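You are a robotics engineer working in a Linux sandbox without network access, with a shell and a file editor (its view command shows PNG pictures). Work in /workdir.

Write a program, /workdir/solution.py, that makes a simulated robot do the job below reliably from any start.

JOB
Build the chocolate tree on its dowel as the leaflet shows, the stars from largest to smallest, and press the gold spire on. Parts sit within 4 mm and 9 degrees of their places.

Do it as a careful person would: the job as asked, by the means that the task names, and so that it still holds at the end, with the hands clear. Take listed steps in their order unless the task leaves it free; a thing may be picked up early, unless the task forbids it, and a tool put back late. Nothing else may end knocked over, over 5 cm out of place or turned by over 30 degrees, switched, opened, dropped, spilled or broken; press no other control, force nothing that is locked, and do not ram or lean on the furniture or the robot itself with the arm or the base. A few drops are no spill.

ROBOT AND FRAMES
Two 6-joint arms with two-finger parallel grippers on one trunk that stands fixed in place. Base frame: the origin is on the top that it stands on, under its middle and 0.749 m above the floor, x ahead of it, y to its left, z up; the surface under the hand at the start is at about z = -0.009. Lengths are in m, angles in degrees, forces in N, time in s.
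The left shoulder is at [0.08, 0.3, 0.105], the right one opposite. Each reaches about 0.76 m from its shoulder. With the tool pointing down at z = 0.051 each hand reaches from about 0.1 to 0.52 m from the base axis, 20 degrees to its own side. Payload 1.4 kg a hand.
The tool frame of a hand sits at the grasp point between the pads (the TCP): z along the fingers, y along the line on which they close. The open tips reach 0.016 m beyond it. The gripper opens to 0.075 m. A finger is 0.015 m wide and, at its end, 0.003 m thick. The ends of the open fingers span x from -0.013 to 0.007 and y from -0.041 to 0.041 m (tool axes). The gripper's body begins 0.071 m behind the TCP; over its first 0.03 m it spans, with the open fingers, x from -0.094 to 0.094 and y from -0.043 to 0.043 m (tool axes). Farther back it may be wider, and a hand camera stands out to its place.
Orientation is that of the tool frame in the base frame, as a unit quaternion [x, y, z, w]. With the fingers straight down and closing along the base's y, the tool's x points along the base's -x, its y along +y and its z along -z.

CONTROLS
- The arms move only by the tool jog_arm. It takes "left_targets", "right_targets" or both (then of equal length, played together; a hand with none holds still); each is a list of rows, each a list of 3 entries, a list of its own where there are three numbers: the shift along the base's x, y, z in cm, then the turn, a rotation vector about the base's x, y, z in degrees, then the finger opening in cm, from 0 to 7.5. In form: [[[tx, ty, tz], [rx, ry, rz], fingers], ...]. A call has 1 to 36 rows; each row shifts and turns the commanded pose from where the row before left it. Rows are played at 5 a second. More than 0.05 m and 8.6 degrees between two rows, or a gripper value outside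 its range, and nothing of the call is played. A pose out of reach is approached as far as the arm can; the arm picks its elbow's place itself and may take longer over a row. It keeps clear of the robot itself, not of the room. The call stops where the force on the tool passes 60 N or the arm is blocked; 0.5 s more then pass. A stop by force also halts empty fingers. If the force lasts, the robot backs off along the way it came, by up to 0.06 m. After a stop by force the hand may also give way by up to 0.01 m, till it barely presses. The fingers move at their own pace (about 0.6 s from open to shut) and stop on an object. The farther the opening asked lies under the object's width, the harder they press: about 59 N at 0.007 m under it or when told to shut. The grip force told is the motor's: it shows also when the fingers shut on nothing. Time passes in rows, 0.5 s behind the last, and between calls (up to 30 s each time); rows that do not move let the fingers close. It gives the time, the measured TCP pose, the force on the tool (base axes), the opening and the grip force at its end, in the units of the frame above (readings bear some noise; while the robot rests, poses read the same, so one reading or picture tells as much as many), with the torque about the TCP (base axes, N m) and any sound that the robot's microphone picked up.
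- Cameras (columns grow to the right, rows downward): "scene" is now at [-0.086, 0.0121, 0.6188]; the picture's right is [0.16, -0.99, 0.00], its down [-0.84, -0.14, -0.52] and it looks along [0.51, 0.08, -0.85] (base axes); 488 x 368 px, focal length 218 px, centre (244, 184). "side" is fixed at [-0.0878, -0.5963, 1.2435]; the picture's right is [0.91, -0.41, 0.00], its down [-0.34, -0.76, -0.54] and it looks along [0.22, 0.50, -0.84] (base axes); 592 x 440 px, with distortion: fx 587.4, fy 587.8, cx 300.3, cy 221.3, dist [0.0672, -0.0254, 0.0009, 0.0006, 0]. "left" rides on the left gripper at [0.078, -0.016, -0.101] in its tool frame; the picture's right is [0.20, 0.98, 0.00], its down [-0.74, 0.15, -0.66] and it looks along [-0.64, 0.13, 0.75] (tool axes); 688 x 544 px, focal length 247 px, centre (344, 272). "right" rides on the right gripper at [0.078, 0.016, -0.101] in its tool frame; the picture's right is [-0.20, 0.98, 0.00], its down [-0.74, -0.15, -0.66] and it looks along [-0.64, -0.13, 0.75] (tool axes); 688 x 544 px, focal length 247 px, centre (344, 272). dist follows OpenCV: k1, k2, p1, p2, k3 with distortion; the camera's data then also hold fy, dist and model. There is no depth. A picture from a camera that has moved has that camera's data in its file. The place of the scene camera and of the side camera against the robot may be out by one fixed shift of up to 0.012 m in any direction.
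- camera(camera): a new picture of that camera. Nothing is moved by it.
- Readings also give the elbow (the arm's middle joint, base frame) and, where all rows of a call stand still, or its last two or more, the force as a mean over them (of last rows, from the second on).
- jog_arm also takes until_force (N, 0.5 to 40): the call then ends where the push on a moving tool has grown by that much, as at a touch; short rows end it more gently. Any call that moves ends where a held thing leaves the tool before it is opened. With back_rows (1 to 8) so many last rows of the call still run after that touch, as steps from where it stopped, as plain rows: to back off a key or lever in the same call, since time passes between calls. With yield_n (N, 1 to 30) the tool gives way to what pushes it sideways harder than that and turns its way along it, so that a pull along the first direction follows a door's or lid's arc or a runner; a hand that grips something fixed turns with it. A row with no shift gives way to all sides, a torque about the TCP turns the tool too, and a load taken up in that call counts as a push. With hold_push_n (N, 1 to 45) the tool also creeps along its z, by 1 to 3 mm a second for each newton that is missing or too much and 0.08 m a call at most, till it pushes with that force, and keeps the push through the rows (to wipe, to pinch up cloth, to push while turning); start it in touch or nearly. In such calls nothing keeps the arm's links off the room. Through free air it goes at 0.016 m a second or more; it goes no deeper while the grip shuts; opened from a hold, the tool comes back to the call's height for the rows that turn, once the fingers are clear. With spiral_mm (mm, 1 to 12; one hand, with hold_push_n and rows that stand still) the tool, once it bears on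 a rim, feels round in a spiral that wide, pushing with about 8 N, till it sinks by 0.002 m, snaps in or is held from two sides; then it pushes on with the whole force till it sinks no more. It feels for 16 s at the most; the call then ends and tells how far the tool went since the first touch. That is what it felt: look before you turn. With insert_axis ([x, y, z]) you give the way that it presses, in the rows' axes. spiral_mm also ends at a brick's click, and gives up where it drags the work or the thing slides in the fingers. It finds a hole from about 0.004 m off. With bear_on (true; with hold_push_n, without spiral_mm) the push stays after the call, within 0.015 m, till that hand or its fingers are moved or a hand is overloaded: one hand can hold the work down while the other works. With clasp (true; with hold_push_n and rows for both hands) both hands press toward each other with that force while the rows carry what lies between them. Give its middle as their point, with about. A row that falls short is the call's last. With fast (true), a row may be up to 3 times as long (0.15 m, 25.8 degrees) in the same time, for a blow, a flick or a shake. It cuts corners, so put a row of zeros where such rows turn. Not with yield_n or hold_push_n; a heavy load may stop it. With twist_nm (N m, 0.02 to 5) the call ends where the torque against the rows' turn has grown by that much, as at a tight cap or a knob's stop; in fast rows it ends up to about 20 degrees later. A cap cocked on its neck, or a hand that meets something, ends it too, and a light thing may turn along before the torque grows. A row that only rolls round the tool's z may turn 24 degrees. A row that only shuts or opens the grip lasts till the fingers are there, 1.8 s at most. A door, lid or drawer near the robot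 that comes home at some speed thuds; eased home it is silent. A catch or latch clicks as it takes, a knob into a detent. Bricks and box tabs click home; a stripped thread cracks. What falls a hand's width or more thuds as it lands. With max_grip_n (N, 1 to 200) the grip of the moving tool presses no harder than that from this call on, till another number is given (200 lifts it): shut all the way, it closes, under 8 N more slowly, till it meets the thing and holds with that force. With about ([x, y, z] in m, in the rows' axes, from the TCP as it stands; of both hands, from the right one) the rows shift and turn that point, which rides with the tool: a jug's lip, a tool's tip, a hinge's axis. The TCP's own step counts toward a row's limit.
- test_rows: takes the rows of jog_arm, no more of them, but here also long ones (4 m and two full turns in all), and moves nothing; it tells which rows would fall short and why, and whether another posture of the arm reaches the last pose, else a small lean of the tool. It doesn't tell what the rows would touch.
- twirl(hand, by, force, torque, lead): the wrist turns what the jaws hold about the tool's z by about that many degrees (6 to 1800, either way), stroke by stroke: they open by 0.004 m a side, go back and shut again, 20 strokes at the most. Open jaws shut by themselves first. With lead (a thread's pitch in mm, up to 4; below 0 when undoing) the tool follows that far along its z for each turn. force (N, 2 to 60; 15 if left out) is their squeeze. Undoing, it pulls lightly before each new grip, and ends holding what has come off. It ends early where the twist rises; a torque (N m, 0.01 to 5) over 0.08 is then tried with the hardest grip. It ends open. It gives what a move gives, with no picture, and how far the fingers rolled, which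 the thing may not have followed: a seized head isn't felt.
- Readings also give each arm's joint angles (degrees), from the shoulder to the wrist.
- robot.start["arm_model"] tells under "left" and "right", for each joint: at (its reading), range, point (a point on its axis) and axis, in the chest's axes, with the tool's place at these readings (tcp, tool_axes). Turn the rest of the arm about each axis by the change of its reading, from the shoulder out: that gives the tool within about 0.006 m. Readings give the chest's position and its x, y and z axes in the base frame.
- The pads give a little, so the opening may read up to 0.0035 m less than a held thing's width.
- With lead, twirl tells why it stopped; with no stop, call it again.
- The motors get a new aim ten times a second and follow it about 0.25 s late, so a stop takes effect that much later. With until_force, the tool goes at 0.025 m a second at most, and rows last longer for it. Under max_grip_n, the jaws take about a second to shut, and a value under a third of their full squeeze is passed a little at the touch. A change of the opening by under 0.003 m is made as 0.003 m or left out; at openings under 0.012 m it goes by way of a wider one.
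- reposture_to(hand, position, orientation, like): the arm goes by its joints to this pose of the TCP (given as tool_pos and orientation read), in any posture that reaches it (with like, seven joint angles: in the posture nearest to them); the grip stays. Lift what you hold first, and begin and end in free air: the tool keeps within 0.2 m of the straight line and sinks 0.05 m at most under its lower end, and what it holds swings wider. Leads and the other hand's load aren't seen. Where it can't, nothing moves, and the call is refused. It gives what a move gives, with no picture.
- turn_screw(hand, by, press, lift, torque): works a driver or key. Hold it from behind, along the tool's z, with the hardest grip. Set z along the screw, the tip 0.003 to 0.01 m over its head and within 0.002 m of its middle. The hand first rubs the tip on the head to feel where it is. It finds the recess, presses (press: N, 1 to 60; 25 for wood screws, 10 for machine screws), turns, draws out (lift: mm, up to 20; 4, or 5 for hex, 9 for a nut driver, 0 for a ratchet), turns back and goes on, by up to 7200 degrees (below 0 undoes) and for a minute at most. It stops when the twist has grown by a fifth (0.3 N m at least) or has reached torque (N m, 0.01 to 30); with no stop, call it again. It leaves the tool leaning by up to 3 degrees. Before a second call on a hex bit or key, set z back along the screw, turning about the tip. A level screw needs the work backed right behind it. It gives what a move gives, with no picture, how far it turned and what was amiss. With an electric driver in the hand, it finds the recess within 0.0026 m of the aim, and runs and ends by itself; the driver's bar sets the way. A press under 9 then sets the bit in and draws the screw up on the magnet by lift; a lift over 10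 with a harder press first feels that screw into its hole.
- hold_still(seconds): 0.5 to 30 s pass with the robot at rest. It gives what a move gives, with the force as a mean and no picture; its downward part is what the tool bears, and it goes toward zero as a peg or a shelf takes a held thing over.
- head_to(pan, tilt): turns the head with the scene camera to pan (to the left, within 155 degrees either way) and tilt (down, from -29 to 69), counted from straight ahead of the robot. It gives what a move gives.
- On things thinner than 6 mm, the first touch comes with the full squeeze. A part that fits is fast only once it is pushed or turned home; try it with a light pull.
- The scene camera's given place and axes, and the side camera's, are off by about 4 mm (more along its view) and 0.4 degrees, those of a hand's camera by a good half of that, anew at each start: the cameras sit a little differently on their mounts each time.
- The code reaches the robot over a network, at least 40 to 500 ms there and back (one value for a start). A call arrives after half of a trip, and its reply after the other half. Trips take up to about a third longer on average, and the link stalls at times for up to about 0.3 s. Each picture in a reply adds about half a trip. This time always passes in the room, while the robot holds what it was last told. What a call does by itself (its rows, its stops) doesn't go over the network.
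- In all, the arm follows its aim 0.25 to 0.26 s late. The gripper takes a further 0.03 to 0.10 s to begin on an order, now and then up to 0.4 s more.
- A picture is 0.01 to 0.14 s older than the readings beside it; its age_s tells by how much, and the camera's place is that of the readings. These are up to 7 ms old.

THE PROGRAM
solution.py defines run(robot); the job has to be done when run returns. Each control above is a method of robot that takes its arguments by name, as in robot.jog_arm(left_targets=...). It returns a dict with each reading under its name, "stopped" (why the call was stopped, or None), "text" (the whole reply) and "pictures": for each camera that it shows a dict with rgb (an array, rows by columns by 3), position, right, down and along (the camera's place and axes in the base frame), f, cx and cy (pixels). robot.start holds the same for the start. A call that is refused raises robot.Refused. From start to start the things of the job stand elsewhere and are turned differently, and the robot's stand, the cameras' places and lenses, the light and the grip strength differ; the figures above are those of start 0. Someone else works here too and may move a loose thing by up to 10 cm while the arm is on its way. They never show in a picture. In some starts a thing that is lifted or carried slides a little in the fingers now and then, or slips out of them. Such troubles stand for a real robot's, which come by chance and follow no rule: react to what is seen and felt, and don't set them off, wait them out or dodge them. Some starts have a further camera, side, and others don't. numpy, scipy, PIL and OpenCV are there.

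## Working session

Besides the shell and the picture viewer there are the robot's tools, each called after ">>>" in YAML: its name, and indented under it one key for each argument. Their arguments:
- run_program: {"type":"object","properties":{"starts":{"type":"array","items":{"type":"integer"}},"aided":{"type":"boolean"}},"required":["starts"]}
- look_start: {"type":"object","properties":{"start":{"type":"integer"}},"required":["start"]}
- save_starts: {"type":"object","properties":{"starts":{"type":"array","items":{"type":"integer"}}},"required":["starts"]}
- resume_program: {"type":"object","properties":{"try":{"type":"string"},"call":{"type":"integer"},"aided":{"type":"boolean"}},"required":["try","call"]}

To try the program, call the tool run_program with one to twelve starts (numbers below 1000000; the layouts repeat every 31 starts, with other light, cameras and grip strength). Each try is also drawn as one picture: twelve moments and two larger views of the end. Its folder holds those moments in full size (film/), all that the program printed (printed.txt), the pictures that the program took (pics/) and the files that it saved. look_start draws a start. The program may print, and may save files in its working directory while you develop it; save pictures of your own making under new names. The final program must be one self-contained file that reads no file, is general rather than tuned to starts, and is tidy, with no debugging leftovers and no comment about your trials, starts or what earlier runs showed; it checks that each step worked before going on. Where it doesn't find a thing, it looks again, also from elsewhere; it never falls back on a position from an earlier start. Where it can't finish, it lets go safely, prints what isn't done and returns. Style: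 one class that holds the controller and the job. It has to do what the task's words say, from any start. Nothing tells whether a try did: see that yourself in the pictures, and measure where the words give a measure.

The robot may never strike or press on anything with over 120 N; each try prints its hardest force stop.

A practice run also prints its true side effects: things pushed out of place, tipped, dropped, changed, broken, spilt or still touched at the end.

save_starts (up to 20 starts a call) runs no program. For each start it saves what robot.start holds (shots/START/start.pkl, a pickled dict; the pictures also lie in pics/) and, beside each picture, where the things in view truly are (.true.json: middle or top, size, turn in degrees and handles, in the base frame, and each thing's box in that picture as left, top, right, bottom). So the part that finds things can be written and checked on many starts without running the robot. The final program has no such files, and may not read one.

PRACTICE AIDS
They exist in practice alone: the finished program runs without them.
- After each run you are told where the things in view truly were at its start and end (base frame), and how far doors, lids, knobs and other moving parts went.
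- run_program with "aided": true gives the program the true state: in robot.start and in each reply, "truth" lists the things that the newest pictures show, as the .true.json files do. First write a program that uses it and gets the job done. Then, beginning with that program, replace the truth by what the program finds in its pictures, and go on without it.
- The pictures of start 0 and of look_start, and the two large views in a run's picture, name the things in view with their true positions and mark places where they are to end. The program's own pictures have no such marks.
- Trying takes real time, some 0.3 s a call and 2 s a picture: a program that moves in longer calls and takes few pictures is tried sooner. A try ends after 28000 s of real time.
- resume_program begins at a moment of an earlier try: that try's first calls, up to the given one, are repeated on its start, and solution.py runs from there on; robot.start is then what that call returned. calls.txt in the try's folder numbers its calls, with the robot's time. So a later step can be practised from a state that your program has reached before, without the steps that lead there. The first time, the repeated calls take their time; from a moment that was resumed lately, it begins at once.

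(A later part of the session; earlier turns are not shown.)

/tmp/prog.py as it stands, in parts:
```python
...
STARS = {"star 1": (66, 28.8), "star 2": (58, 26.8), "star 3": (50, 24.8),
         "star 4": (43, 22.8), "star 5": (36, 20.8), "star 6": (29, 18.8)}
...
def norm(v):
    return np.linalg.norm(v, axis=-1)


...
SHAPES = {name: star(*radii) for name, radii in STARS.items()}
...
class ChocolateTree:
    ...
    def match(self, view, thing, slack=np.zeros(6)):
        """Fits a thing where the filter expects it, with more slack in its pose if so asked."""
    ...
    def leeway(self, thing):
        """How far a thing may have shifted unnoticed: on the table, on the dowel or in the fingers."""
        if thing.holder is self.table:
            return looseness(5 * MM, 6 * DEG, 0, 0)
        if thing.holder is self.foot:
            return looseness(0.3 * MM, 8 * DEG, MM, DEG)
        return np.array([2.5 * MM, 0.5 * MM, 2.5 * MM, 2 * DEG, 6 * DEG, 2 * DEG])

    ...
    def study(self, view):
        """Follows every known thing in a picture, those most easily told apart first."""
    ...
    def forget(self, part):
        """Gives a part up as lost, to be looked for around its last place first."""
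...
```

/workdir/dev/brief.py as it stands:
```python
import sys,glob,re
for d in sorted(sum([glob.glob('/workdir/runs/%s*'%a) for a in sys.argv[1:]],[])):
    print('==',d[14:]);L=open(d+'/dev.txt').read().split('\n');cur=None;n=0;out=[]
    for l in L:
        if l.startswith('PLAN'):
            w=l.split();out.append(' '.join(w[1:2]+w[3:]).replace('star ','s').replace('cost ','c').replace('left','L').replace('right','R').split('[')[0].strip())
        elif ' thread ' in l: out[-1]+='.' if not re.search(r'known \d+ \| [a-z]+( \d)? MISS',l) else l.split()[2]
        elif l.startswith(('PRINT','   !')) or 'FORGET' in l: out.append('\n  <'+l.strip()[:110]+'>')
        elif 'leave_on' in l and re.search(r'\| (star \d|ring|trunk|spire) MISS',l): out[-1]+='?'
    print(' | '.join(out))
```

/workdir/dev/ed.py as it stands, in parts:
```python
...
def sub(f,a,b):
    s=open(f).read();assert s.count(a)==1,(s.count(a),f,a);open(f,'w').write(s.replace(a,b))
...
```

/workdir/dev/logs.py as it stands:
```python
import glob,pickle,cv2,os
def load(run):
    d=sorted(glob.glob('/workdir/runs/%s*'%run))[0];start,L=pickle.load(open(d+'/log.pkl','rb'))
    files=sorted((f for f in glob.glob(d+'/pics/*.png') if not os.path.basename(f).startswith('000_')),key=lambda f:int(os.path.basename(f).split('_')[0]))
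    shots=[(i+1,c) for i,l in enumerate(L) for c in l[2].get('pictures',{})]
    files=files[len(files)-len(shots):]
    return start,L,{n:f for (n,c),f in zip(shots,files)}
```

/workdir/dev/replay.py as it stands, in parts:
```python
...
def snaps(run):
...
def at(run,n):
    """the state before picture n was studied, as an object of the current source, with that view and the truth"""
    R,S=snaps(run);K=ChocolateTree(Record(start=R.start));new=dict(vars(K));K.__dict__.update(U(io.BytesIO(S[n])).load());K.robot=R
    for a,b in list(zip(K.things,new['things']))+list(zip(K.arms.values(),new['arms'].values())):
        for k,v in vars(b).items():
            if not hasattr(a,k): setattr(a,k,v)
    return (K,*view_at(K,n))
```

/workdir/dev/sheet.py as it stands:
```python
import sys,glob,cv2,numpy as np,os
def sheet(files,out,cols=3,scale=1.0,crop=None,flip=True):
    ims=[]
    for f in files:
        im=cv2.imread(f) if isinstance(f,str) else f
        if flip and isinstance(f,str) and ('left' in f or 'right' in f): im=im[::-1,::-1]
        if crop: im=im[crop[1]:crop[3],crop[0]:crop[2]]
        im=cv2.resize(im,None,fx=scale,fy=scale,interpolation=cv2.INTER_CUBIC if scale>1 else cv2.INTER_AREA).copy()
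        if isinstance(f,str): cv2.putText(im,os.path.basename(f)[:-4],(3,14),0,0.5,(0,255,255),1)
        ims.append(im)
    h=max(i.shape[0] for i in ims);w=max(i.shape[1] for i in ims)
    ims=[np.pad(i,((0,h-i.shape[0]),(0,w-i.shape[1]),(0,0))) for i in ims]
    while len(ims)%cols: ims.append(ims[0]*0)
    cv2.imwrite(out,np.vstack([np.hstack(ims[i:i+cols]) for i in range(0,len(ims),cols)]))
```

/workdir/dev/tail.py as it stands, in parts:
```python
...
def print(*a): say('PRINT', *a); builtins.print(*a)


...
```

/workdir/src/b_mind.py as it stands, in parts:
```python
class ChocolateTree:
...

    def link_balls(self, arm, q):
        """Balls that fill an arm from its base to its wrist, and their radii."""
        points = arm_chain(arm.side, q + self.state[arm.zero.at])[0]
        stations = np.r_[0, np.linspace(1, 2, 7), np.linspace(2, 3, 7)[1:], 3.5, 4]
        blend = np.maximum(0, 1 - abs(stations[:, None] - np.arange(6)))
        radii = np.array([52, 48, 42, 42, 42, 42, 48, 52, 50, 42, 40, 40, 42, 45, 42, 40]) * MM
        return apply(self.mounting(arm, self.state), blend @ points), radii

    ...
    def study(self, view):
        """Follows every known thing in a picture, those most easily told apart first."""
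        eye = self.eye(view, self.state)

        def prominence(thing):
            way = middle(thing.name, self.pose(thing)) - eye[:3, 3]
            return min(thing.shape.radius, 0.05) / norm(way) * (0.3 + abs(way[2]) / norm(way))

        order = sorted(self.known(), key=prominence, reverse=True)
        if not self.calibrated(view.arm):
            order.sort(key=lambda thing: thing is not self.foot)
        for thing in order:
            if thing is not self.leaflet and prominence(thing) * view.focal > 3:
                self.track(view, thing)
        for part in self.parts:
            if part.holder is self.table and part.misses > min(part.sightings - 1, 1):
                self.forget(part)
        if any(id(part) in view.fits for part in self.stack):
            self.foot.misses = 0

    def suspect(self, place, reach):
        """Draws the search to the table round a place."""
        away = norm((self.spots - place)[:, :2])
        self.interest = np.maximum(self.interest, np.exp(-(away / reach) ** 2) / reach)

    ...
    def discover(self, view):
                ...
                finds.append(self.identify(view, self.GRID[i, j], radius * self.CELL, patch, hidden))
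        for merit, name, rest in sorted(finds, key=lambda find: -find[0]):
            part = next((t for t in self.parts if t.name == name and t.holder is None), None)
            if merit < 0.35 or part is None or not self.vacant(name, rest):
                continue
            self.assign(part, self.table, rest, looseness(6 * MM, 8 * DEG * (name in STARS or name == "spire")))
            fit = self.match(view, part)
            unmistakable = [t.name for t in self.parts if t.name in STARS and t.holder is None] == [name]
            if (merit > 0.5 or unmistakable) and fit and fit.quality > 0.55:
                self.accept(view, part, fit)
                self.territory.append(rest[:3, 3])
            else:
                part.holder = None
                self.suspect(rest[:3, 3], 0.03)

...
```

```bash
cd /workdir; cat src/e_job.py
```

```text
    # ------------------------------------------------------------ the steps of the job

    def confirm(self, arm, thing):
        """Looks at a thing from where the arm is; raises if it isn't there."""
        if id(thing) not in self.look(arm).fits:
            if thing.holder is self.table:
                thing.misses += 1
                self.inspect(arm, thing, 2)
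            raise RuntimeError(f"the {thing.name} isn't where it was")

    def confirm_tree(self, planned, *viewers):
        """Looks at the tree and gives the views; raises if it isn't seen on the place that was planned with."""
        views = [self.look(arm) for arm in viewers if arm]
        if not any(id(thing) in view.fits for view in views for thing in [self.foot] + self.stack):
            self.foot.misses += 1
        if self.foot.misses or norm(self.dowel(0) - planned) > 15 * MM:
            raise RuntimeError("the tree isn't where it was")
        return views

    def grasp(self, arm, part):
        """Shuts the fingers on a part; tells whether they found it as wide as it is."""
        self.fingers(arm, 0, max_grip_n=GENTLE)
        for _ in range(4):
            gap = arm.gap
            self.fingers(arm, 0)
            if gap - arm.gap < 0.5 * MM:
                break
        if not -8 * MM < arm.gap - grip_width(part.name) < (9 if part.name == "spire" else 3) * MM:
            self.fingers(arm, open_width(part.name))
            return False
        return True

    def tighten(self, arm, star):
        """A star juts out and needs a firm grip, which is built up for as long as the chocolate doesn't give."""
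        for step, force in enumerate(FIRMER[:self.firmness + star.droops]):
            gap = arm.gap
            self.fingers(arm, 0, max_grip_n=force)
            dent = gap - arm.gap - 0.3 * MM
            if dent > 0.6 * MM:
                star.shape = squashed(star.shape, self.held_pose(star)[1, :3], dent / gap)
                self.firmness = min(self.firmness, step)
                break

    def take_over(self, arm, part, held):
        """Notes a part as held; the fingers have centred it, and may have turned it if it lay askew."""
        skew = abs(held[1, 2])
        held[1, 3] = 0
        arm.load, arm.held_gap = part, arm.gap
        self.assign(part, arm, held, [MM, 0.5 * MM, MM, DEG + skew / 3, 1.5 * DEG, DEG + skew / 2])

    def take(self, part, way):
        """Brings the fingers down round a part and shuts them."""
        arm, name = way.arm, part.name

        def goal(lift):
            return grip_pose(name, self.pose(part), self.floor(part) + lift, way.heading, way.tilt)

        arm.opening = open_width(name) + 20 * MM * way.skew
        self.travel(arm, goal(way.hover))
        planned = goal(0)
        self.confirm(arm, part)
        room = self.clearance(arm, self.solve(arm, goal(0))[None], arm.opening, None, [part], False)[0]
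        if norm(goal(0)[:3, 3] - planned[:3, 3]) > 15 * MM or room < 0:
            raise RuntimeError(f"things have moved round the {name}")
        above = (25 * MM if name == "spire" else part.shape.height) + 3 * MM
        self.glide(arm, goal(above))
        self.settle(arm, goal(above), MM)
        self.confirm(arm, part)
        self.settle(arm, goal(above))
        self.glide(arm, goal(MM), 8 * MM)
        self.settle(arm, goal(0), 0.8 * MM, tries=3)
        held = inverse(self.tool(arm)) @ self.pose(part)
        if self.tool(arm)[2, 3] > goal(5 * MM)[2, 3] or not self.grasp(arm, part):
            self.glide(arm, goal(way.hover))
            self.loosen(part, self.leeway(part) / 2)
            raise self.snag(arm, arm.q, f"got no grip on the {name}")
        self.take_over(arm, part, held)

    def pick(self, part, way):
        """Takes a part up; a star that droops is set straight back, to be held more firmly."""
        arm = way.arm
        self.take(part, way)
        if part.name in STARS:
            self.tighten(arm, part)
        tool = self.tool(arm)
        self.glide(arm, moved(tool, way.hover * UP))
        seen = id(part) in self.look(arm).fits
        if part.name in STARS and part.droops < 3 and not (seen and self.well_held(part)):
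            part.droops += 1
            self.lay(arm, tool, part.rest)
            raise RuntimeError(f"the {part.name} drooped in the fingers")

    def well_held(self, part):
        """Whether a part in the fingers is still seen, and much as it was taken."""
        slide = self.state[part.error.at]
        return part.misses < 2 and norm(slide[:3]) < 15 * MM and norm(slide[3:]) < 14 * DEG

    def put_down(self, arm, spots=()):
        """Lays the held part on the table, on one of some spots or else on the best that is free."""
        part, known, options = arm.load, {}, []

        def held():
            # The table turns a part that has swung in the fingers back to how it was taken.
            return self.held_pose(part) if self.well_held(part) else part.rest

        for spot in list(spots) + list(self.free_spots(part)[:60]):
            options.append((*self.relay(arm, part, held(), spot, known), spot))
            cost, heading, spot = min(options, key=lambda option: option[0])
            if cost < (20 if len(options) > 8 or len(options) == len(spots) else 0):
                break
        if cost == np.inf:
            raise RuntimeError(f"no spot is free for the {part.name}")

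        def goal(lift):
            return resting_pose(part.name, held(), spot + (self.level() + lift) * UP, heading)

        self.travel(arm, goal(HOVER + 1.3 * part.shape.radius * (not self.well_held(part))))
        self.loosen(part, CREEP)
        self.look(arm)
        if self.clearance(arm, self.solve(arm, goal(0))[None], open_width(part.name), part, (), False)[0] < 2 * MM:
            raise RuntimeError(f"the spot for the {part.name} isn't free")
        self.lay(arm, goal(0.3 * MM), held())

    def lay(self, arm, tool, held):
        """Lowers the tool to a pose that has its load on the table, and leaves that there."""
        self.glide(arm, moved(tool, 5 * MM * UP))
        self.settle(arm, tool, MM, tries=3)
        part, pose, arm.load = arm.load, self.tool(arm) @ held, None
        self.assign(part, self.table, lying(part.name, middle(part.name, pose) * [1, 1, 0], yaw_of(part.name, pose)),
                    looseness(2 * MM, 3 * DEG * (part.name not in ("ring", "trunk"))))
        self.fingers(arm, open_width(part.name))
        self.glide(arm, moved(self.tool(arm), 0.6 * HOVER * UP))
        self.confirm(arm, part)

    def offset(self, part):
        """Where a held part's hole is, from the dowel's tip."""
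        return self.pose(part)[:3, 3] - self.dowel(DOWEL_TOP)

    def thread(self, arm):
        """Sets the held part on the dowel, lowers it and lets it go."""
        part = arm.load
        _, first, last = self.threading(arm, part, self.held_pose(part))
        entry = 4 * MM if part.name == "spire" else 7 * MM

        def goal(height):
            held = self.held_pose(part)
            tool = upright_pose(held, self.dowel(height), last, self.due_yaw(part.name))
            twist = np.interp(height, [self.lowest(part, held), DOWEL_TOP - entry], [0, first - last])
            return tool @ held @ frame(axes=turn(twist * UP)) @ inverse(held)

        def go(height, tolerance=0.5 * MM, tries=5):
            self.glide(arm, goal(height), 10 * MM, self.held_pose(part)[:3, 3])
            self.settle(arm, goal(height), tolerance, self.held_pose(part)[:3, 3], tries)

        planned, self.snapped = self.dowel(0), False
        self.travel(arm, goal(DOWEL_TOP + APPROACH))
        self.loosen(part, self.leeway(part))
        self.confirm_tree(planned, arm)
        if not self.well_held(part):
            raise RuntimeError(f"the {part.name} has slid in the fingers")
        mate = self.watch(arm)
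        for _ in range(4):
            for _ in range(3):
                go(DOWEL_TOP + 4 * MM)
                self.loosen(part, CREEP)
                self.confirm_tree(planned, mate, arm)
                if norm(self.offset(part)[:2]) < 1.2 * MM:
                    break
            self.settle(arm, goal(DOWEL_TOP + 4 * MM), 0.5 * MM, self.held_pose(part)[:3, 3])
            self.glide(arm, goal(DOWEL_TOP - entry), 4 * MM)
            if self.entered(part, arm, mate):
                break
            self.loosen(part, self.leeway(part) / 2)
        else:
            go(DOWEL_TOP + APPROACH, 3 * MM)
            part.misses += 2
            raise RuntimeError(f"the {part.name} didn't go onto the dowel")
        lowest = max(self.seat() + 1.5 * MM, self.lowest(part, self.held_pose(part)))
        now = DOWEL_TOP + self.offset(part)[2]
        for height in np.linspace(now, lowest, int(max(now - lowest, 0) / (30 * MM)) + 2)[1:]:
            go(height, 1.2 * MM, 2)
            if DOWEL_TOP + self.offset(part)[2] > height + 5 * MM:
                break
        self.leave_on_dowel(arm)

    def entered(self, part, *viewers):
        """Whether a held part is seen to have the dowel's tip in its hole; the spire's hole is a tight one."""
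        self.loosen(part, 2 * CREEP)
        self.loosen(self.foot, looseness(0.7 * MM, 0, 0, 0))
        seen = [id(part) in self.look(arm).fits for arm in viewers if arm]
        *aside, height = self.offset(part)
        return any(seen) and norm(aside) < 3 * MM and height < (-0.7 if part.name == "spire" else -3.5) * MM

    def seat_on_dowel(self, part, yaw, doubt):
        """Notes a part as lying on the others on the dowel."""
        loose = part.name == "spire"
        axes = turn((yaw - heading_of(self.pose(self.foot)[:3, 0])) * UP)
        self.assign(part, self.foot, frame((self.seat() + 2 * MM * loose) * UP, axes),
                    looseness(0.3 * MM, doubt, (0.3 + loose) * MM, (0.3 + loose) * DEG))
        self.stack.append(part)

    def leave_on_dowel(self, arm):
        part, arm.load = arm.load, None
        self.seat_on_dowel(part, heading_of(self.pose(part)[:3, 0]), 3 * DEG)
        self.fingers(arm, open_width(part.name))
        self.loosen(self.foot, looseness(1.5 * MM, DEG, 0, 0))
        self.withdraw(arm)
        if id(part) not in self.look(arm).fits:
            self.forget(self.stack.pop())

    def seek(self, part):
        """Looks for a part that was last seen at the dowel: on the tree, and else on the table."""
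        for arm in sorted(self.arms.values(), key=lambda a: norm(self.tool(a)[:3, 3] - self.dowel(self.seat()))):
            if arm.opening == 0:
                self.fingers(arm, open_width(part.name))
                self.withdraw(arm)
            self.seat_on_dowel(part, self.due_yaw(part.name) or 0, 10 * DEG)
            if self.inspect(arm, part):
                self.stray = None
                return
            self.forget(self.stack.pop())
            self.park(arm)
        if not self.search(lambda: part.holder, 5):
            raise RuntimeError(f"the {part.name} is seen neither on the tree nor on the table")

    def askew(self, part):
        due = self.due_yaw(part.name)
        return due is not None and abs(wrap(yaw_of(part.name, self.pose(part)) - due, 60 * DEG)) > 5 * DEG

    def true_up(self, star):
        """Takes the topmost star by two tips again and turns it to its yaw."""
        self.park_both()
        ways = self.grips(star, self.pose(star), 0.6 * HOVER)
        if not ways:
            raise RuntimeError(f"the {star.name} can't be reached on the tree")
        way = min(ways, key=lambda w: w.cost + ((w.tilt - 40 * DEG) / (20 * DEG)) ** 2 + self.rng.uniform(0, 0.3))
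        self.take(star, way)
        held = self.held_pose(self.stack.pop())
        tool = upright_pose(held, self.dowel(self.seat() + 1.5 * MM), way.heading, self.due_yaw(star.name))
        try:
            self.glide(way.arm, tool, 4 * MM, held[:3, 3])
            self.settle(way.arm, tool, 1.2 * MM, held[:3, 3], 2)
        finally:
            if way.arm.load:
                self.leave_on_dowel(way.arm)

    def withdraw(self, arm):
        """Takes open fingers away from the tree."""
        self.glide(arm, moved(self.tool(arm), 3 * MM * UP))
        tool = self.tool(arm)
        back = np.cross(UP, tool[:3, 1])
        ways = [way * back + rise * UP for way, rise in ((0.06, 0.05), (0.06, 0.02), (0.04, 0.02), (0.02, 0.05))]
        for shift in ways:
            q = self.solve(arm, moved(tool, shift))
            if joint_room(q) > 2 * DEG and self.clearance(arm, q[None], arm.opening, None, [self.foot])[0] > 3 * MM:
                return self.glide(arm, moved(tool, shift))

    def press(self):
        """Lays the flat of a finger on the spire's tip and bears down, ever harder, until it snaps on."""
        spire = self.stack[-1]
        self.park_both()

        def tip():
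            return apply(self.pose(spire), spire.shape.height * UP[None])[0]

        def goal(lift):
            return pressing_pose(tip() + lift * UP, heading)

        planned, (arm, heading) = self.dowel(0), self.pressing(tip())
        self.fingers(arm, 0, max_grip_n=40)
        self.travel(arm, goal(APPROACH))
        self.confirm_tree(planned, arm)
        self.glide(arm, goal(6 * MM), 8 * MM)
        self.settle(arm, goal(6 * MM), MM, FLAT)
        self.look(arm)
        self.settle(arm, goal(6 * MM), MM, FLAT)
        self.glide(arm, goal(0), 3 * MM)
        rest, lead = arm.aim, press_lead(arm.side, arm.q)
        try:
            for force in np.arange(4, PRESS + 1, 4):
                self.drive(arm, [rest + force * lead] * 2)
                if self.snapped or self.reply[arm.name + "_contact_force"][2] > 52:
                    break
        finally:
            self.drive(arm, arm.aim + np.outer(eased(10), rest - 5 * lead - arm.aim))
            self.glide(arm, goal(APPROACH))
        self.loosen(spire, looseness(0, 0, 2 * MM, DEG))
        self.loosen(self.foot, looseness(1.5 * MM, DEG, 0, 0))
        self.look(arm)

    def next_part(self, name):
        """The part of a kind that lies nearest to the tree, if one is known."""
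        loose = [t for t in self.parts if t.name == name and t.holder is self.table]
        return min(loose, key=lambda t: norm(self.pose(t)[:3, 3] - self.dowel(0)), default=None)

    def add(self, name):
        """One try at getting a part nearer to its place on the tree."""
        arm = next((arm for arm in self.arms.values() if arm.load), None)
        spots = []
        if arm is None:
            part = self.search(lambda: self.next_part(name))
            if part is None:
                raise RuntimeError(f"the {name} can't be found")
            self.park_both()
            way = self.plan(part)
            arm, spots = way.arm, way.spots
            self.pick(part, way)
        part = arm.load
        if spots or not self.well_held(part) or self.threading(arm, part, self.held_pose(part))[0] == np.inf:
            self.put_down(arm, spots)
        else:
            self.thread(arm)

    def get_bearings(self):
        """Finds the foot, calibrates both arms on it, and finds the parts."""
        self.overview(self.leaflet)
        self.overview(self.foot)
        self.territory.append(self.dowel(0))
        self.park_both()
        for arm in self.arms.values():
            for _ in range(10):
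                if len(arm.views) < 6:
                    self.survey(self.survey_options(arm))
            self.park(arm)
        self.search(lambda: len(self.known()) == len(self.things), 8)

    def attempt(self, step, *arguments):
        """Does a step; tells whether it went without trouble."""
        try:
            step(*arguments)
            return True
        except (RuntimeError, self.robot.Refused) as trouble:
            print(f"Trouble: {trouble}.")
            return False

    def advance(self, tries):
        """One more try at the next step of the job."""
        if self.foot.misses:
            self.park_both()
            self.overview(self.foot)
        if self.stray and self.stray.holder is None:
            return self.seek(self.stray)
        self.stray = None
        if self.stack and tries < 4 and self.askew(self.stack[-1]) and not any(a.load for a in self.arms.values()):
            self.true_up(self.stack[-1])
        elif len(self.stack) < len(ORDER):
            self.add(ORDER[len(self.stack)])
        else:
            self.press()

    def done(self):
        return len(self.stack) == len(ORDER) and self.snapped

    def finish(self):
        """Lays down what is still held, clears the hands and tells what is left to do."""
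        for arm in self.arms.values():
            for _ in range(3):
                if arm.load is not None:
                    self.attempt(self.put_down, arm)
            if len(arm.views):
                self.attempt(self.park, arm)
        if len(self.stack) < len(ORDER):
            print("Not done: these parts aren't on the tree:", ", ".join(ORDER[len(self.stack):]))
        elif not self.snapped:
            print("Not done: the spire is on the dowel, but hasn't snapped home.")

    def run(self):
        if any(self.attempt(self.get_bearings) for _ in range(3)):
            tries = height = 0
            while not self.done() and tries < 12:
                self.attempt(self.advance, tries)
                tries = 0 if len(self.stack) > height else tries + 1
                height = max(height, len(self.stack))
        self.finish()


def run(robot):
    ChocolateTree(robot).run()
```

```bash
cd /workdir; cat dev/replay.py dev/tail.py dev/mk.sh dev/ed.py dev/merits.py; python dev/brief.py 031_start19 | head -60
```

```text
"""Replays a run with its own source up to a call; gives the live object."""
import sys;sys.path.insert(0,'/workdir/dev')
from common import *
from logs import load
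class Stop(BaseException): pass
class Replay:
    class Refused(Exception): pass
    def __init__(s,run,upto): s.start,s.L,s.F=load(run);s.i=0;s.upto=upto
    def reply(s,n):
        r=dict(s.L[n-1][2]);r['pictures']={c:{**p,'rgb':cv2.imread(s.F[n])[:,:,::-1].copy()} for c,p in r.get('pictures',{}).items()};return r
    def __getattr__(s,name):
        def call(**k):
            if s.i+1>=s.upto or s.i>=len(s.L): raise Stop
            s.i+=1;assert s.L[s.i-1][0]==name,(s.i,name,s.L[s.i-1][0])
            if 'refused' in s.L[s.i-1][2]: raise s.Refused(s.L[s.i-1][2]['refused'])
            return s.reply(s.i)
        return call
def replay(run,upto,hook=None):
    """state just before call number upto, as an object of the CURRENT source"""
    d=sorted(glob.glob('/workdir/runs/%s*'%run))[0];f=f'/tmp/rp_{os.path.basename(d)}_{upto}.pkl';R=Replay(run,upto)
    if not os.path.exists(f) or hook:
        m=types.ModuleType('old');exec(compile(open(d+'/solution.py').read(),d+'/solution.py','exec'),m.__dict__);m.print=lambda *a:0
        J=m.Dev(m.Spy(R))
        if hook: hook(J,m)
        try: J.run()
        except Stop: pass
        pickle.dump({k:v for k,v in vars(J).items() if k!='robot' and not callable(v)},open(f,'wb'))
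    K=ChocolateTree(Record(start=R.start));K.__dict__.update(pickle.load(open(f,'rb')));K.robot=R
    for t in K.things: t.shape=SHAPES[t.name]
    return K
def view_at(K,n):
    r=K.robot.reply(n);c=list(r['pictures'])[0];return K.view_of(r['pictures'][c],K.arms.get(c)),r.get('truth')
import io,functools
class U(pickle.Unpickler):
    def persistent_load(s,n): return SHAPES[n]
@functools.lru_cache(2)
def snaps(run):
    d=sorted(glob.glob('/workdir/runs/%s*'%run))[0];R=Replay(run,10**9)
    if not os.path.exists(d+'/snap.pkl'):
        m=types.ModuleType('old');exec(compile(open(d+'/solution.py').read(),d+'/solution.py','exec'),m.__dict__);m.print=lambda *a:0
        J=m.Dev(m.Spy(R));S={};vo=J.view_of
        class P(pickle.Pickler):
            def persistent_id(s,o): return next((n for n,v in m.SHAPES.items() if v is o),None) if type(o) is Record else None
        def view_of(p,a):
            b=io.BytesIO();P(b).dump({k:v for k,v in vars(J).items() if k not in('robot','reply') and not callable(v)});S[R.i]=b.getvalue();return vo(p,a)
        J.view_of=view_of
        try: J.run()
        except (Stop,Exception): pass
        pickle.dump(S,open(d+'/snap.pkl','wb'))
    return R,pickle.load(open(d+'/snap.pkl','rb'))
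def at(run,n):
    """the state before picture n was studied, as an object of the current source, with that view and the truth"""
    R,S=snaps(run);K=ChocolateTree(Record(start=R.start));new=dict(vars(K));K.__dict__.update(U(io.BytesIO(S[n])).load());K.robot=R
    for a,b in list(zip(K.things,new['things']))+list(zip(K.arms.values(),new['arms'].values())):
        for k,v in vars(b).items():
            if not hasattr(a,k): setattr(a,k,v)
    return (K,*view_at(K,n))


# ======================================================== development only
import pickle as _pk, traceback as _tb, time as _time
np.set_printoptions(precision=1, suppress=True, linewidth=200)


class Spy:
    def __init__(s, r):
        s.r, s.start, s.Refused, s.log, s.truth = r, r.start, getattr(r, 'Refused', Exception), [], r.start.get('truth')
        s.n = 0

    def __getattr__(s, name):
        def call(**k):
            s.n += 1
            try:
                r = getattr(s.r, name)(**k)
            except s.Refused as e:
                s.log.append((name, k, {'refused': str(e)})); raise
            s.log.append((name, k, {**r, 'pictures': {c: {a: b for a, b in p.items() if a != 'rgb'} for c, p in r.get('pictures', {}).items()}}))
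            if name == 'camera': s.truth = r.get('truth')
            t = r['text']
            if r.get('stopped') or 'heard' in t: say('   !', s.n, r.get('stopped'), [l for l in t.split('\n') if 'heard' in l])
            return r
        return call


_LOG = []
def say(*a): _LOG.append(' '.join(map(str, a)))


def _tname(t):
    n = t['name']
    return 'star %d' % (1 + int(np.argmin([abs(s[0] * 2e-3 - t['size'][0]) for s in STARS.values()]))) if 'star' in n else n.split()[-1]


import io as _io, zlib as _zl
_SNAP = {}
class _P(_pk.Pickler):
    def persistent_id(s, o): return next((n for n, v in SHAPES.items() if v is o), None) if type(o) is Record else None


class Dev(ChocolateTree):
    def view_of(s, picture, arm):
        b = _io.BytesIO(); _P(b).dump({k: v for k, v in vars(s).items() if k not in ('robot', 'reply', 'spots', 'prospect', 'stand', 'plates') and not callable(v)}); _SNAP[s.robot.n] = b.getvalue()
        return super().view_of(picture, arm)

    def tr(s, th):
        c = middle(th.name, s.pose(th)); C = [t for t in s.robot.truth or [] if _tname(t) == th.name]
        return min(C, key=lambda t: norm(c - t['centre'])) if C else None

    def look(s, arm):
        v = super().look(arm); who = sys._getframe(1).f_code.co_name
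        k = 1
        while who in ('confirm_tree', '<listcomp>'): k += 1; who = sys._getframe(k).f_code.co_name
        o = ['  look', s.robot.n, arm.name[0], who, 'fits', len(v.fits), 'known', len(s.known())]
        for th in [a.load for a in s.arms.values() if a.load] + [s.foot] * (who in ('thread', 'leave_on_dowel', 'press') or any(a.load for a in s.arms.values())) + s.stack[-1:] * (who in ('leave_on_dowel', 'press')) + [t for t in [s.target] if t and t.holder is s.table]:
            f = v.fits.get(id(th)); o += ['|', th.name, 'q%.2f n%d' % (f.quality, len(f.outline.uv)) if f else 'MISS']
            t = s.tr(th)
            if t: o += [(middle(th.name, s.pose(th)) - t['centre']) * 1e3, 'tilt%d' % t['tilt']] + (['yaw%.0f' % wrap(yaw_of(th.name, s.pose(th)) / DEG - t['yaw'], 60)] if th.name in STARS else [])
        for a in s.arms.values():
            if a.load and who in ('thread', 'entered'):
                o += ['| off', s.offset(a.load) * 1e3]; t, f = s.tr(a.load), s.tr(s.foot)
                if t and f: o += ['true', (np.subtract(t['centre'], f['centre']) - UP * (a.load.shape.height / 2 + .103)) * 1e3]
        say(*o); return v
    target = None

    def plan(s, part):
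        s.target = part; w = super().plan(part)
        say('PLAN', s.robot.n, 't%.0f' % s.reply['clock'], part.name, w.arm.name, 'h%.0f a%.0f cost %.1f' % (w.heading / DEG, w.tilt / DEG, w.cost), 'relay' * len(w.spots), s.pose(part)[:2, 3] * 100); return w

    def grasp(s, arm, part):
        r = super().grasp(arm, part); say('  grasp', s.robot.n, r, '%.1f' % (arm.gap * 1e3), s.reply[arm.name + '_gripper_force']); return r

    def tighten(s, arm, part):
        super().tighten(arm, part); say("  tight", s.robot.n, "%.1f" % (arm.gap * 1e3), s.reply[arm.name + "_gripper_force"], s.firmness)

    def glance(s, th):
        p = s.held_pose(th)[:2, 3]; r = super().glance(th); say('  glance', s.robot.n, th.name, r, (s.held_pose(th)[:2, 3] - p) * 1e3); return r

    def forget(s, th): say('  FORGET', s.robot.n, th.name); super().forget(th)

    def drive(s, arm, aims, **k):
        try: super().drive(arm, aims, **k)
        finally:
            if sys._getframe(1).f_code.co_name == 'press': say('  press', s.robot.n, s.reply[arm.name + '_contact_force'], s.tool(arm)[:3, 3] * 1e3, (arm.aim - arm.q) / DEG, '%.1f' % (arm.gap * 1e3))


import sys, builtins
def print(*a): say('PRINT', *a); builtins.print(*a)


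def run(robot):
    spy = Spy(robot); t0 = _time.process_time()
    try:
        J = Dev(spy); J.run()
    except Exception:
        say(_tb.format_exc()); builtins.print(_tb.format_exc()[-700:])
    finally:
        builtins.print('stack', len(J.stack), 'snapped', J.snapped, 'calls', spy.n, 'pics', sum(l[0] == 'camera' for l in spy.log), 'clock', J.reply['clock'], 'cpu %.0f' % (_time.process_time() - t0))
        _pk.dump((spy.start, spy.log), open('log.pkl', 'wb')); _pk.dump(_SNAP, open('snap.pkl', 'wb')); open('dev.txt', 'w').write('\n'.join(_LOG) + '\n')
#!/bin/sh
cd /workdir; cat src/*.py > solution.py; [ "$1" = final ] || cat dev/tail.py >> solution.py; python -m py_compile solution.py && wc -l solution.py
A,B,C,D,E=['/workdir/src/'+n for n in('a_head.py','b_mind.py','c_move.py','d_plan.py','e_job.py')]
def sub(f,a,b):
    s=open(f).read();assert s.count(a)==1,(s.count(a),f,a);open(f,'w').write(s.replace(a,b))
def cut(f,a,b,new):
    s=open(f).read();assert s.count(a)==1,(s.count(a),a);i=s.index(a);j=s.index(b,i+len(a)) if b else len(s);open(f,'w').write(s[:i]+new+s[j:])
from replay import *
import collections
from multiprocessing import Pool
def f(run):
    out=[];R,S=snaps(run);ns=[n for n in sorted(S) if n and 'scene' not in R.L[n-1][2]['pictures']]
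    for n in ns[2:20]:
        K,v,tr=at(run,n);K.study(v)
        if not v.fits or any(a.load for a in K.arms.values()) or not K.calibrated(v.arm): continue
        T=alltruth(int(run.split('start')[1]));off=np.median([e for _,e in errors(K,T)],0)*1e-3
        for p in K.parts: p.holder=None
        idf=K.identify
        def ident(*a):
            r=idf(*a)
            if r[1]:
                c=middle(r[1],r[2]);t=min(T+tr,key=lambda t:norm((c-t['centre']-off)[:2]));near=norm((c-t['centre']-off)[:2])<.02
                out.append((r[1][:4],'ok' if near and tname(t)==r[1] else 'mixed' if near else 'phantom',r[0],c[:2],run,n,tname(t),r[1]))
            return r
        K.identify=ident;K.discover(v)
    return out
if __name__=='__main__':
    O=sum(Pool(4).map(f,sys.argv[1:]),[]);D=collections.defaultdict(list)
    for o in O: D[o[:2]].append(o[2])
    for k,v in sorted(D.items()): v=np.sort(v);print(k,len(v),np.round(v[:10] if k[1]=='ok' else v[::-1][:10],2))
    for o in O:
        if o[1]!='ok' and o[2]>.42: print(o)
== 031_start19
86 trunk R h30 a50 c2.6....... | 
  <PRINT Trouble: the star 1 can't be found.> | 
  <PRINT Trouble: the star 1 can't be found.> | 
  <PRINT Trouble: the star 1 can't be found.> | 
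  <PRINT Trouble: the star 1 can't be found.> | 
  <PRINT Trouble: the star 1 can't be found.> | 
  <PRINT Trouble: the star 1 can't be found.> | 
  <PRINT Trouble: the star 1 can't be found.> | 
  <PRINT Trouble: the star 1 can't be found.> | 
  <PRINT Trouble: the star 1 can't be found.> | 
  <PRINT Trouble: the star 1 can't be found.> | 
  <PRINT Trouble: the star 1 can't be found.> | 
  <PRINT Trouble: the star 1 can't be found.> | 
  <PRINT Not done: these parts aren't on the tree: star 1, ring, star 2, ring, star 3, ring, star 4, ring, star 5>
```

```bash
cd /workdir; cat dev/common.py; cat > dev/t19.py <<'E'
from replay import *
run='031_start19'
R,S=snaps(run)
ns=[n for n in sorted(S) if n and 'scene' not in R.L[n-1][2]['pictures']]
print(ns[:40])
for n in [27,33,37,40,43,49,148]:
    if n not in ns: continue
    K,v,tr=at(run,n);K.study(v)
    for p in K.parts:
        if p.name in STARS and p.holder is K.table and id(p) in v.fits:
            f=v.fits[id(p)]
            o=[]
            for nm in STARS:
                sh=p.shape;p.shape=SHAPES[nm]
                g=K.match(v,p,K.leeway(p));p.shape=sh
                o.append('%.2f'%g.quality if g else ' -- ')
            print(n,p.name,'q%.2f n%d shown%.2f d%.2f'%(f.quality,len(f.outline.uv),f.outline.shown,norm(f.eye)),o)
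E
python dev/t19.py
```

```text
import sys,pickle,json,glob,time,types,os
sys.path[:0]=['/workdir/dev']
import numpy as np,cv2
np.set_printoptions(precision=3,suppress=True,linewidth=200)
def source(): return ''.join(open(f).read() for f in sorted(glob.glob('/workdir/src/*.py')))
open('/tmp/prog.py','w').write(source());sys.path.insert(0,'/tmp')
import prog
from prog import *
from sheet import sheet
def tname(t):
    n=t['name']
    if 'star' in n: return 'star %d'%(1+int(np.argmin([abs(s[0]*2e-3-t['size'][0]) for s in STARS.values()])))
    return n.split()[-1]
def alltruth(st):
    Tt={}
    for f in glob.glob(f'/workdir/shots/{st%31}/pics/*.true.json'):
        for t in json.load(open(f))['things']: Tt[(t['name'],tuple(t['centre']))]=t
    return list(Tt.values())
def true_rest(t):
    n=tname(t);c=np.array([*t['centre'][:2],0]);y=t['yaw']*DEG
    if n=='leaflet': return frame(c,turn(UP*y))@frame((0,-.0965,0))
    return lying(n,c,y+np.pi*(n=='spire'))
def overlay(J,view,things=None,z=1,box=None):
    im=((np.clip(view.image[:,:,2::-1]/255.,0,1))**.8*255).astype('u1');h,w=im.shape[:2];box=box or (0,0,w,h)
    im=cv2.resize(im[box[1]:box[3],box[0]:box[2]],None,fx=z,fy=z,interpolation=cv2.INTER_CUBIC)
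    for t in things or J.known():
        o=trace(view,t.shape,inverse(J.eye(view,J.state))@J.pose(t),J.occlusion(view,J.state,t))
        for u in (o.uv-box[:2]+.5)*z-.5: cv2.circle(im,tuple(int(round(a)) for a in u),1 if z>1.5 else 0,(0,255,0) if id(t) in view.fits else (0,0,255),-1)
    return im[::-1,::-1].copy() if view.arm else im
def errors(J,tr):
    o=[]
    for th in J.known():
        if th.holder is not J.table or th is J.leaflet: continue
        M=J.pose(th);c=middle(th.name,M);C=[t for t in tr if tname(t)==th.name];t=min(C,key=lambda t:norm(c-t['centre']))
        o.append((th.name,(c-t['centre'])*1e3))
    return o
def restored(start,run='007_start8'):
    J=ChocolateTree(Record(start=start));J.state,J.cov,L=pickle.load(open(f'/workdir/dev/{run}.state','rb'))
    for t,(k,r,s) in zip(J.things,L): t.holder=J.table if k else None;t.rest=r;t.sightings=s
    for a in J.arms.values(): J.fade(a.drift,0)
    return J
def zoom(J,v,th,size=420,pad=10,at=None,r=None):
    C=inverse(J.eye(v,J.state))@J.pose(th);uv=trace(v,th.shape,C).uv
    c=(uv.min(0)+uv.max(0))/2 if at is None else pixels(v,apply(C,np.array([at],float)))[0];r=r or (uv.max(0)-uv.min(0)).max()/2+pad
    z=size/2/r*(-1 if v.arm else 1);A=np.array([[z,0,size/2-z*c[0]],[0,z,size/2-z*c[1]]])
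    im=cv2.warpAffine(((np.clip(v.image[:,:,2::-1]/255.,0,1))**.8*255).astype('u1'),A,(size,size),flags=cv2.INTER_CUBIC)
    o=trace(v,th.shape,C,J.occlusion(v,J.state,th),1.5)
    for p,w in zip(o.uv@A[:,:2].T+A[:,2],o.outward): cv2.circle(im,tuple(int(round(a)) for a in p),1,((0,255,0) if w else (255,200,0)) if id(th) in v.fits else (0,0,255),-1)
    return im
[10, 14, 18, 21, 24, 27, 33, 37, 40, 43, 46, 49, 54, 59, 62, 65, 71, 74, 79, 84, 89, 96, 109, 112, 121, 122, 129, 130, 134, 135, 138, 139, 148, 153, 156, 161, 164, 169, 173, 178]
27 star 2 q0.68 n60 shown0.71 d0.68 ['0.74', '0.71', '0.55', '0.47', '0.32', '0.16']
27 star 3 q0.79 n166 shown1.00 d0.58 ['0.33', '0.52', '0.85', '0.68', '0.39', '0.34']
27 star 4 q0.68 n45 shown0.66 d0.60 ['0.26', '0.27', '0.31', '0.72', '0.57', '0.45']
27 star 6 q0.76 n58 shown1.00 d0.59 ['0.21', '0.35', '0.32', '0.23', '0.31', '0.79']
33 star 3 q0.72 n61 shown0.68 d0.72 ['0.24', '0.30', '0.72', '0.55', '0.48', '0.40']
33 star 4 q0.82 n151 shown1.00 d0.34 ['0.25', '0.26', '0.42', '0.82', '0.32', '0.31']
33 star 5 q0.79 n102 shown1.00 d0.52 ['0.17', '0.19', '0.35', '0.45', '0.78', '0.56']
37 star 2 q0.62 n138 shown0.97 d0.44 ['0.82', '0.64', '0.33', '0.28', '0.26', '0.26']
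37 star 4 q0.80 n100 shown0.89 d0.43 ['0.33', '0.29', '0.32', '0.79', '0.52', '0.32']
37 star 6 q0.82 n138 shown1.00 d0.35 ['0.14', '0.18', '0.17', '0.21', '0.34', '0.82']
40 star 2 q0.62 n245 shown1.00 d0.36 ['0.86', '0.65', '0.38', '0.35', '0.36', '0.21']
40 star 4 q0.85 n107 shown1.00 d0.43 ['0.42', '0.39', '0.60', '0.86', '0.48', '0.38']
40 star 6 q0.74 n100 shown1.00 d0.23 ['0.14', '0.18', '0.15', '0.20', '0.25', '0.72']
43 star 2 q0.62 n123 shown0.61 d0.34 ['0.78', '0.61', '0.47', '0.44', '0.27', '0.28']
43 star 4 q0.74 n100 shown0.96 d0.45 ['0.27', '0.28', '0.43', '0.75', '0.45', '0.31']
43 star 5 q0.85 n19 shown0.22 d0.68 ['0.36', '0.24', '0.35', '0.55', '0.79', '0.70']
43 star 6 q0.76 n148 shown1.00 d0.26 ['0.11', '0.21', '0.22', '0.24', '0.36', '0.78']
49 star 2 q0.73 n95 shown1.00 d0.50 ['0.85', '0.74', '0.46', '0.43', '0.45', '0.43']
49 star 3 q0.83 n263 shown1.00 d0.40 ['0.37', '0.42', '0.85', '0.62', '0.36', '0.35']
49 star 4 q0.93 n157 shown0.86 d0.38 ['0.26', '0.44', '0.52', '0.91', '0.52', '0.30']
148 star 2 q0.78 n34 shown1.00 d0.35 ['0.85', '0.79', '0.77', ' -- ', ' -- ', ' -- ']
148 star 3 q0.76 n105 shown1.00 d0.61 ['0.37', '0.56', '0.76', '0.66', '0.34', '0.34']
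148 star 4 q0.89 n201 shown1.00 d0.33 ['0.23', '0.29', '0.33', '0.88', '0.39', '0.25']
148 star 5 q0.81 n8 shown1.00 d0.36 ['0.15', '0.15', '0.69', '0.69', ' -- ', ' -- ']
```

```bash
cd /workdir; cp -r src dev/src_031; cat > dev/e1.py <<'E'
from ed import *
sub(B,'''        for part in self.parts:
            if part.holder is self.table and part.misses > min(part.sightings - 1, 1):
                self.forget(part)
''','''        for part in self.loose():
            doubtful = id(part) in view.fits and view.fits[id(part)].quality < 0.8
            if part.misses > min(part.sightings - 1, 1) or doubtful and self.size_lead(view, part) < -1:
                self.forget(part)
''')
sub(B,'''    def suspect(self, place, reach):''','''    def size_lead(self, view, part):
        """How clearly a star fits better at its own size than at the next ones; from 1 on it is plain."""
        if part.name not in STARS:
            return np.inf
        own, slack = part.shape, self.leeway(part)
        fit, rivals = self.match(view, part, slack), []
        for name, (tip, _) in STARS.items():
            if 0 < abs(tip - STARS[part.name][0]) < 10:
                part.shape = SHAPES[name]
                rivals.append(self.match(view, part, slack))
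        part.shape = own
        if not (fit and all(rivals)):
            return 0
        return (fit.quality - max(rival.quality for rival in rivals)) * min(len(fit.outline.uv), 100) / 10

    def suspect(self, place, reach):''')
sub(B,'''    def link_balls(self, arm, q):''','''    def loose(self):
        return [part for part in self.parts if part.holder is self.table]

    def link_balls(self, arm, q):''')
sub(B,'''            if (merit > 0.5 or unmistakable) and fit and fit.quality > 0.55:''',
'''            if fit and fit.quality > 0.55 and (unmistakable or merit > 0.5 and self.size_lead(view, part) > 0.3):''')
sub(E,'''        loose = [t for t in self.parts if t.name == name and t.holder is self.table]
        return min(loose, key''','''        parts = [part for part in self.loose() if part.name == name]
        return min(parts, key''')
sub(E,'''            if part is None:
                raise RuntimeError(f"the {name} can't be found")''','''            if part is None:
                # It may have been taken for another part, so all are made out afresh.
                for other in self.loose():
                    self.forget(other)
                raise RuntimeError(f"the {name} can't be found")''')
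E
cd dev; python e1.py; cat > lead.py <<'E'
from replay import *
from multiprocessing import Pool
def f(run):
    out=[];R,S=snaps(run);ns=[n for n in sorted(S) if n and 'scene' not in R.L[n-1][2]['pictures']]
    for n in ns[:24]+ns[24::5]:
        K,v,tr=at(run,n);fg=K.forget;K.forget=lambda p:out.append(('F',run,n,p.name,p.misses));K.study(v)
        for p in K.loose():
            if p.name in STARS and id(p) in v.fits:
                f=v.fits[id(p)];out.append(('L',run,n,p.name,K.size_lead(v,p),f.quality,len(f.outline.uv),f.outline.shown))
    return out
if __name__=='__main__':
    O=sum(Pool(4).map(f,sys.argv[1:]),[])
    L=sorted([o for o in O if o[0]=='L'],key=lambda o:o[4]);print(len(L),np.percentile([o[4] for o in L],[1,5,10,25,50]))
    for o in L[:40]: print(o[1:4],np.round(o[4:],2))
    print([o for o in O if o[0]=='F'])
E
nproc; time python lead.py 031_start9 031_start10 031_start16 031_start18 031_start19 031_start20 031_start21 031_start22 031_start23 031_start24 031_start25 031_start26
```

```text
2
1072 [-1.434  0.     0.344  1.41   2.632]
('031_start19', 753, 'star 2') [ -2.73   0.53 171.     0.9 ]
('031_start19', 342, 'star 2') [ -2.27   0.59 202.     1.  ]
('031_start19', 559, 'star 2') [ -2.23   0.63 203.     1.  ]
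('031_start19', 40, 'star 2') [ -2.17   0.62 245.     1.  ]
('031_start19', 307, 'star 2') [ -2.15   0.62 205.     1.  ]
('031_start19', 574, 'star 2') [ -1.97   0.55 216.     1.  ]
('031_start19', 37, 'star 2') [ -1.89   0.62 138.     0.97]
('031_start19', 43, 'star 2') [ -1.85   0.62 123.     0.61]
('031_start19', 635, 'star 2') [ -1.74   0.58 250.     1.  ]
('031_start19', 271, 'star 2') [-1.61  0.57 95.    1.  ]
('031_start19', 424, 'star 2') [-1.46  0.57 80.    0.73]
('031_start19', 614, 'star 2') [ -1.42   0.63 108.     0.82]
('031_start19', 121, 'star 2') [ -1.31   0.62 100.     0.74]
('031_start19', 787, 'star 2') [ -1.25   0.66 141.     1.  ]
('031_start19', 458, 'star 2') [ -1.08   0.68 168.     1.  ]
('031_start19', 49, 'star 2') [-1.06  0.73 95.    1.  ]
('031_start19', 84, 'star 2') [-0.98  0.64 98.    1.  ]
('031_start19', 656, 'star 2') [ -0.94   0.65 137.     1.  ]
('031_start19', 324, 'star 2') [-0.9   0.65 97.    0.98]
('031_start19', 736, 'star 2') [-0.83  0.61 79.    0.73]
('031_start19', 679, 'star 2') [ -0.71   0.69 119.     1.  ]
('031_start19', 538, 'star 2') [-0.67  0.56 83.    1.  ]
('031_start21', 87, 'star 5') [-0.46  0.68 35.    0.58]
('031_start24', 511, 'star 5') [-0.41  0.77 40.    1.  ]
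('031_start16', 130, 'star 5') [-0.34  0.83 25.    1.  ]
('031_start23', 81, 'star 3') [-0.31  0.64 62.    0.67]
('031_start19', 27, 'star 2') [-0.26  0.68 60.    0.71]
('031_start10', 98, 'star 4') [-0.23  0.93 54.    1.  ]
('031_start16', 58, 'star 5') [-0.17  0.62 52.    0.9 ]
('031_start26', 411, 'star 5') [-0.15  0.69 22.    0.43]
('031_start18', 48, 'star 2') [-0.14  0.7  30.    0.4 ]
('031_start19', 250, 'star 3') [-0.12  0.76 15.    0.23]
('031_start18', 45, 'star 5') [-0.11  0.63 33.    1.  ]
('031_start16', 137, 'star 5') [-0.11  0.96 19.    1.  ]
('031_start23', 488, 'star 5') [-0.09  0.77 34.    0.45]
('031_start23', 59, 'star 6') [-0.09  0.85 15.    1.  ]
('031_start9', 76, 'star 1') [-0.03  0.76 27.    1.  ]
('031_start24', 288, 'star 3') [-0.03  0.8  46.    0.69]
('031_start16', 53, 'star 1') [-0.02  0.97 21.    1.  ]
('031_start19', 519, 'star 2') [-0.01  0.67 70.    0.65]
[('F', '031_start18', 112, 'star 1', 3), ('F', '031_start19', 37, 'star 2', 0), ('F', '031_start19', 40, 'star 2', 0), ('F', '031_start19', 43, 'star 2', 0), ('F', '031_start19', 49, 'star 2', 0), ('F', '031_start19', 84, 'star 2', 0), ('F', '031_start19', 121, 'star 2', 0), ('F', '031_start19', 271, 'star 2', 0), ('F', '031_start19', 307, 'star 2', 0), ('F', '031_start19', 342, 'star 2', 0), ('F', '031_start19', 424, 'star 2', 0), ('F', '031_start19', 458, 'star 2', 0), ('F', '031_start19', 559, 'star 2', 0), ('F', '031_start19', 574, 'star 2', 0), ('F', '031_start19', 614, 'star 2', 0), ('F', '031_start19', 635, 'star 2', 0), ('F', '031_start19', 753, 'star 2', 0), ('F', '031_start19', 787, 'star 2', 0), ('F', '031_start21', 68, 'star 6', 2), ('F', '031_start25', 612, 'ring', 3)]
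real	1m51.147s
user	3m37.930s
sys	0m1.471s
```

```bash
cd /workdir; sh dev/mk.sh
```

```text
2004 solution.py
```

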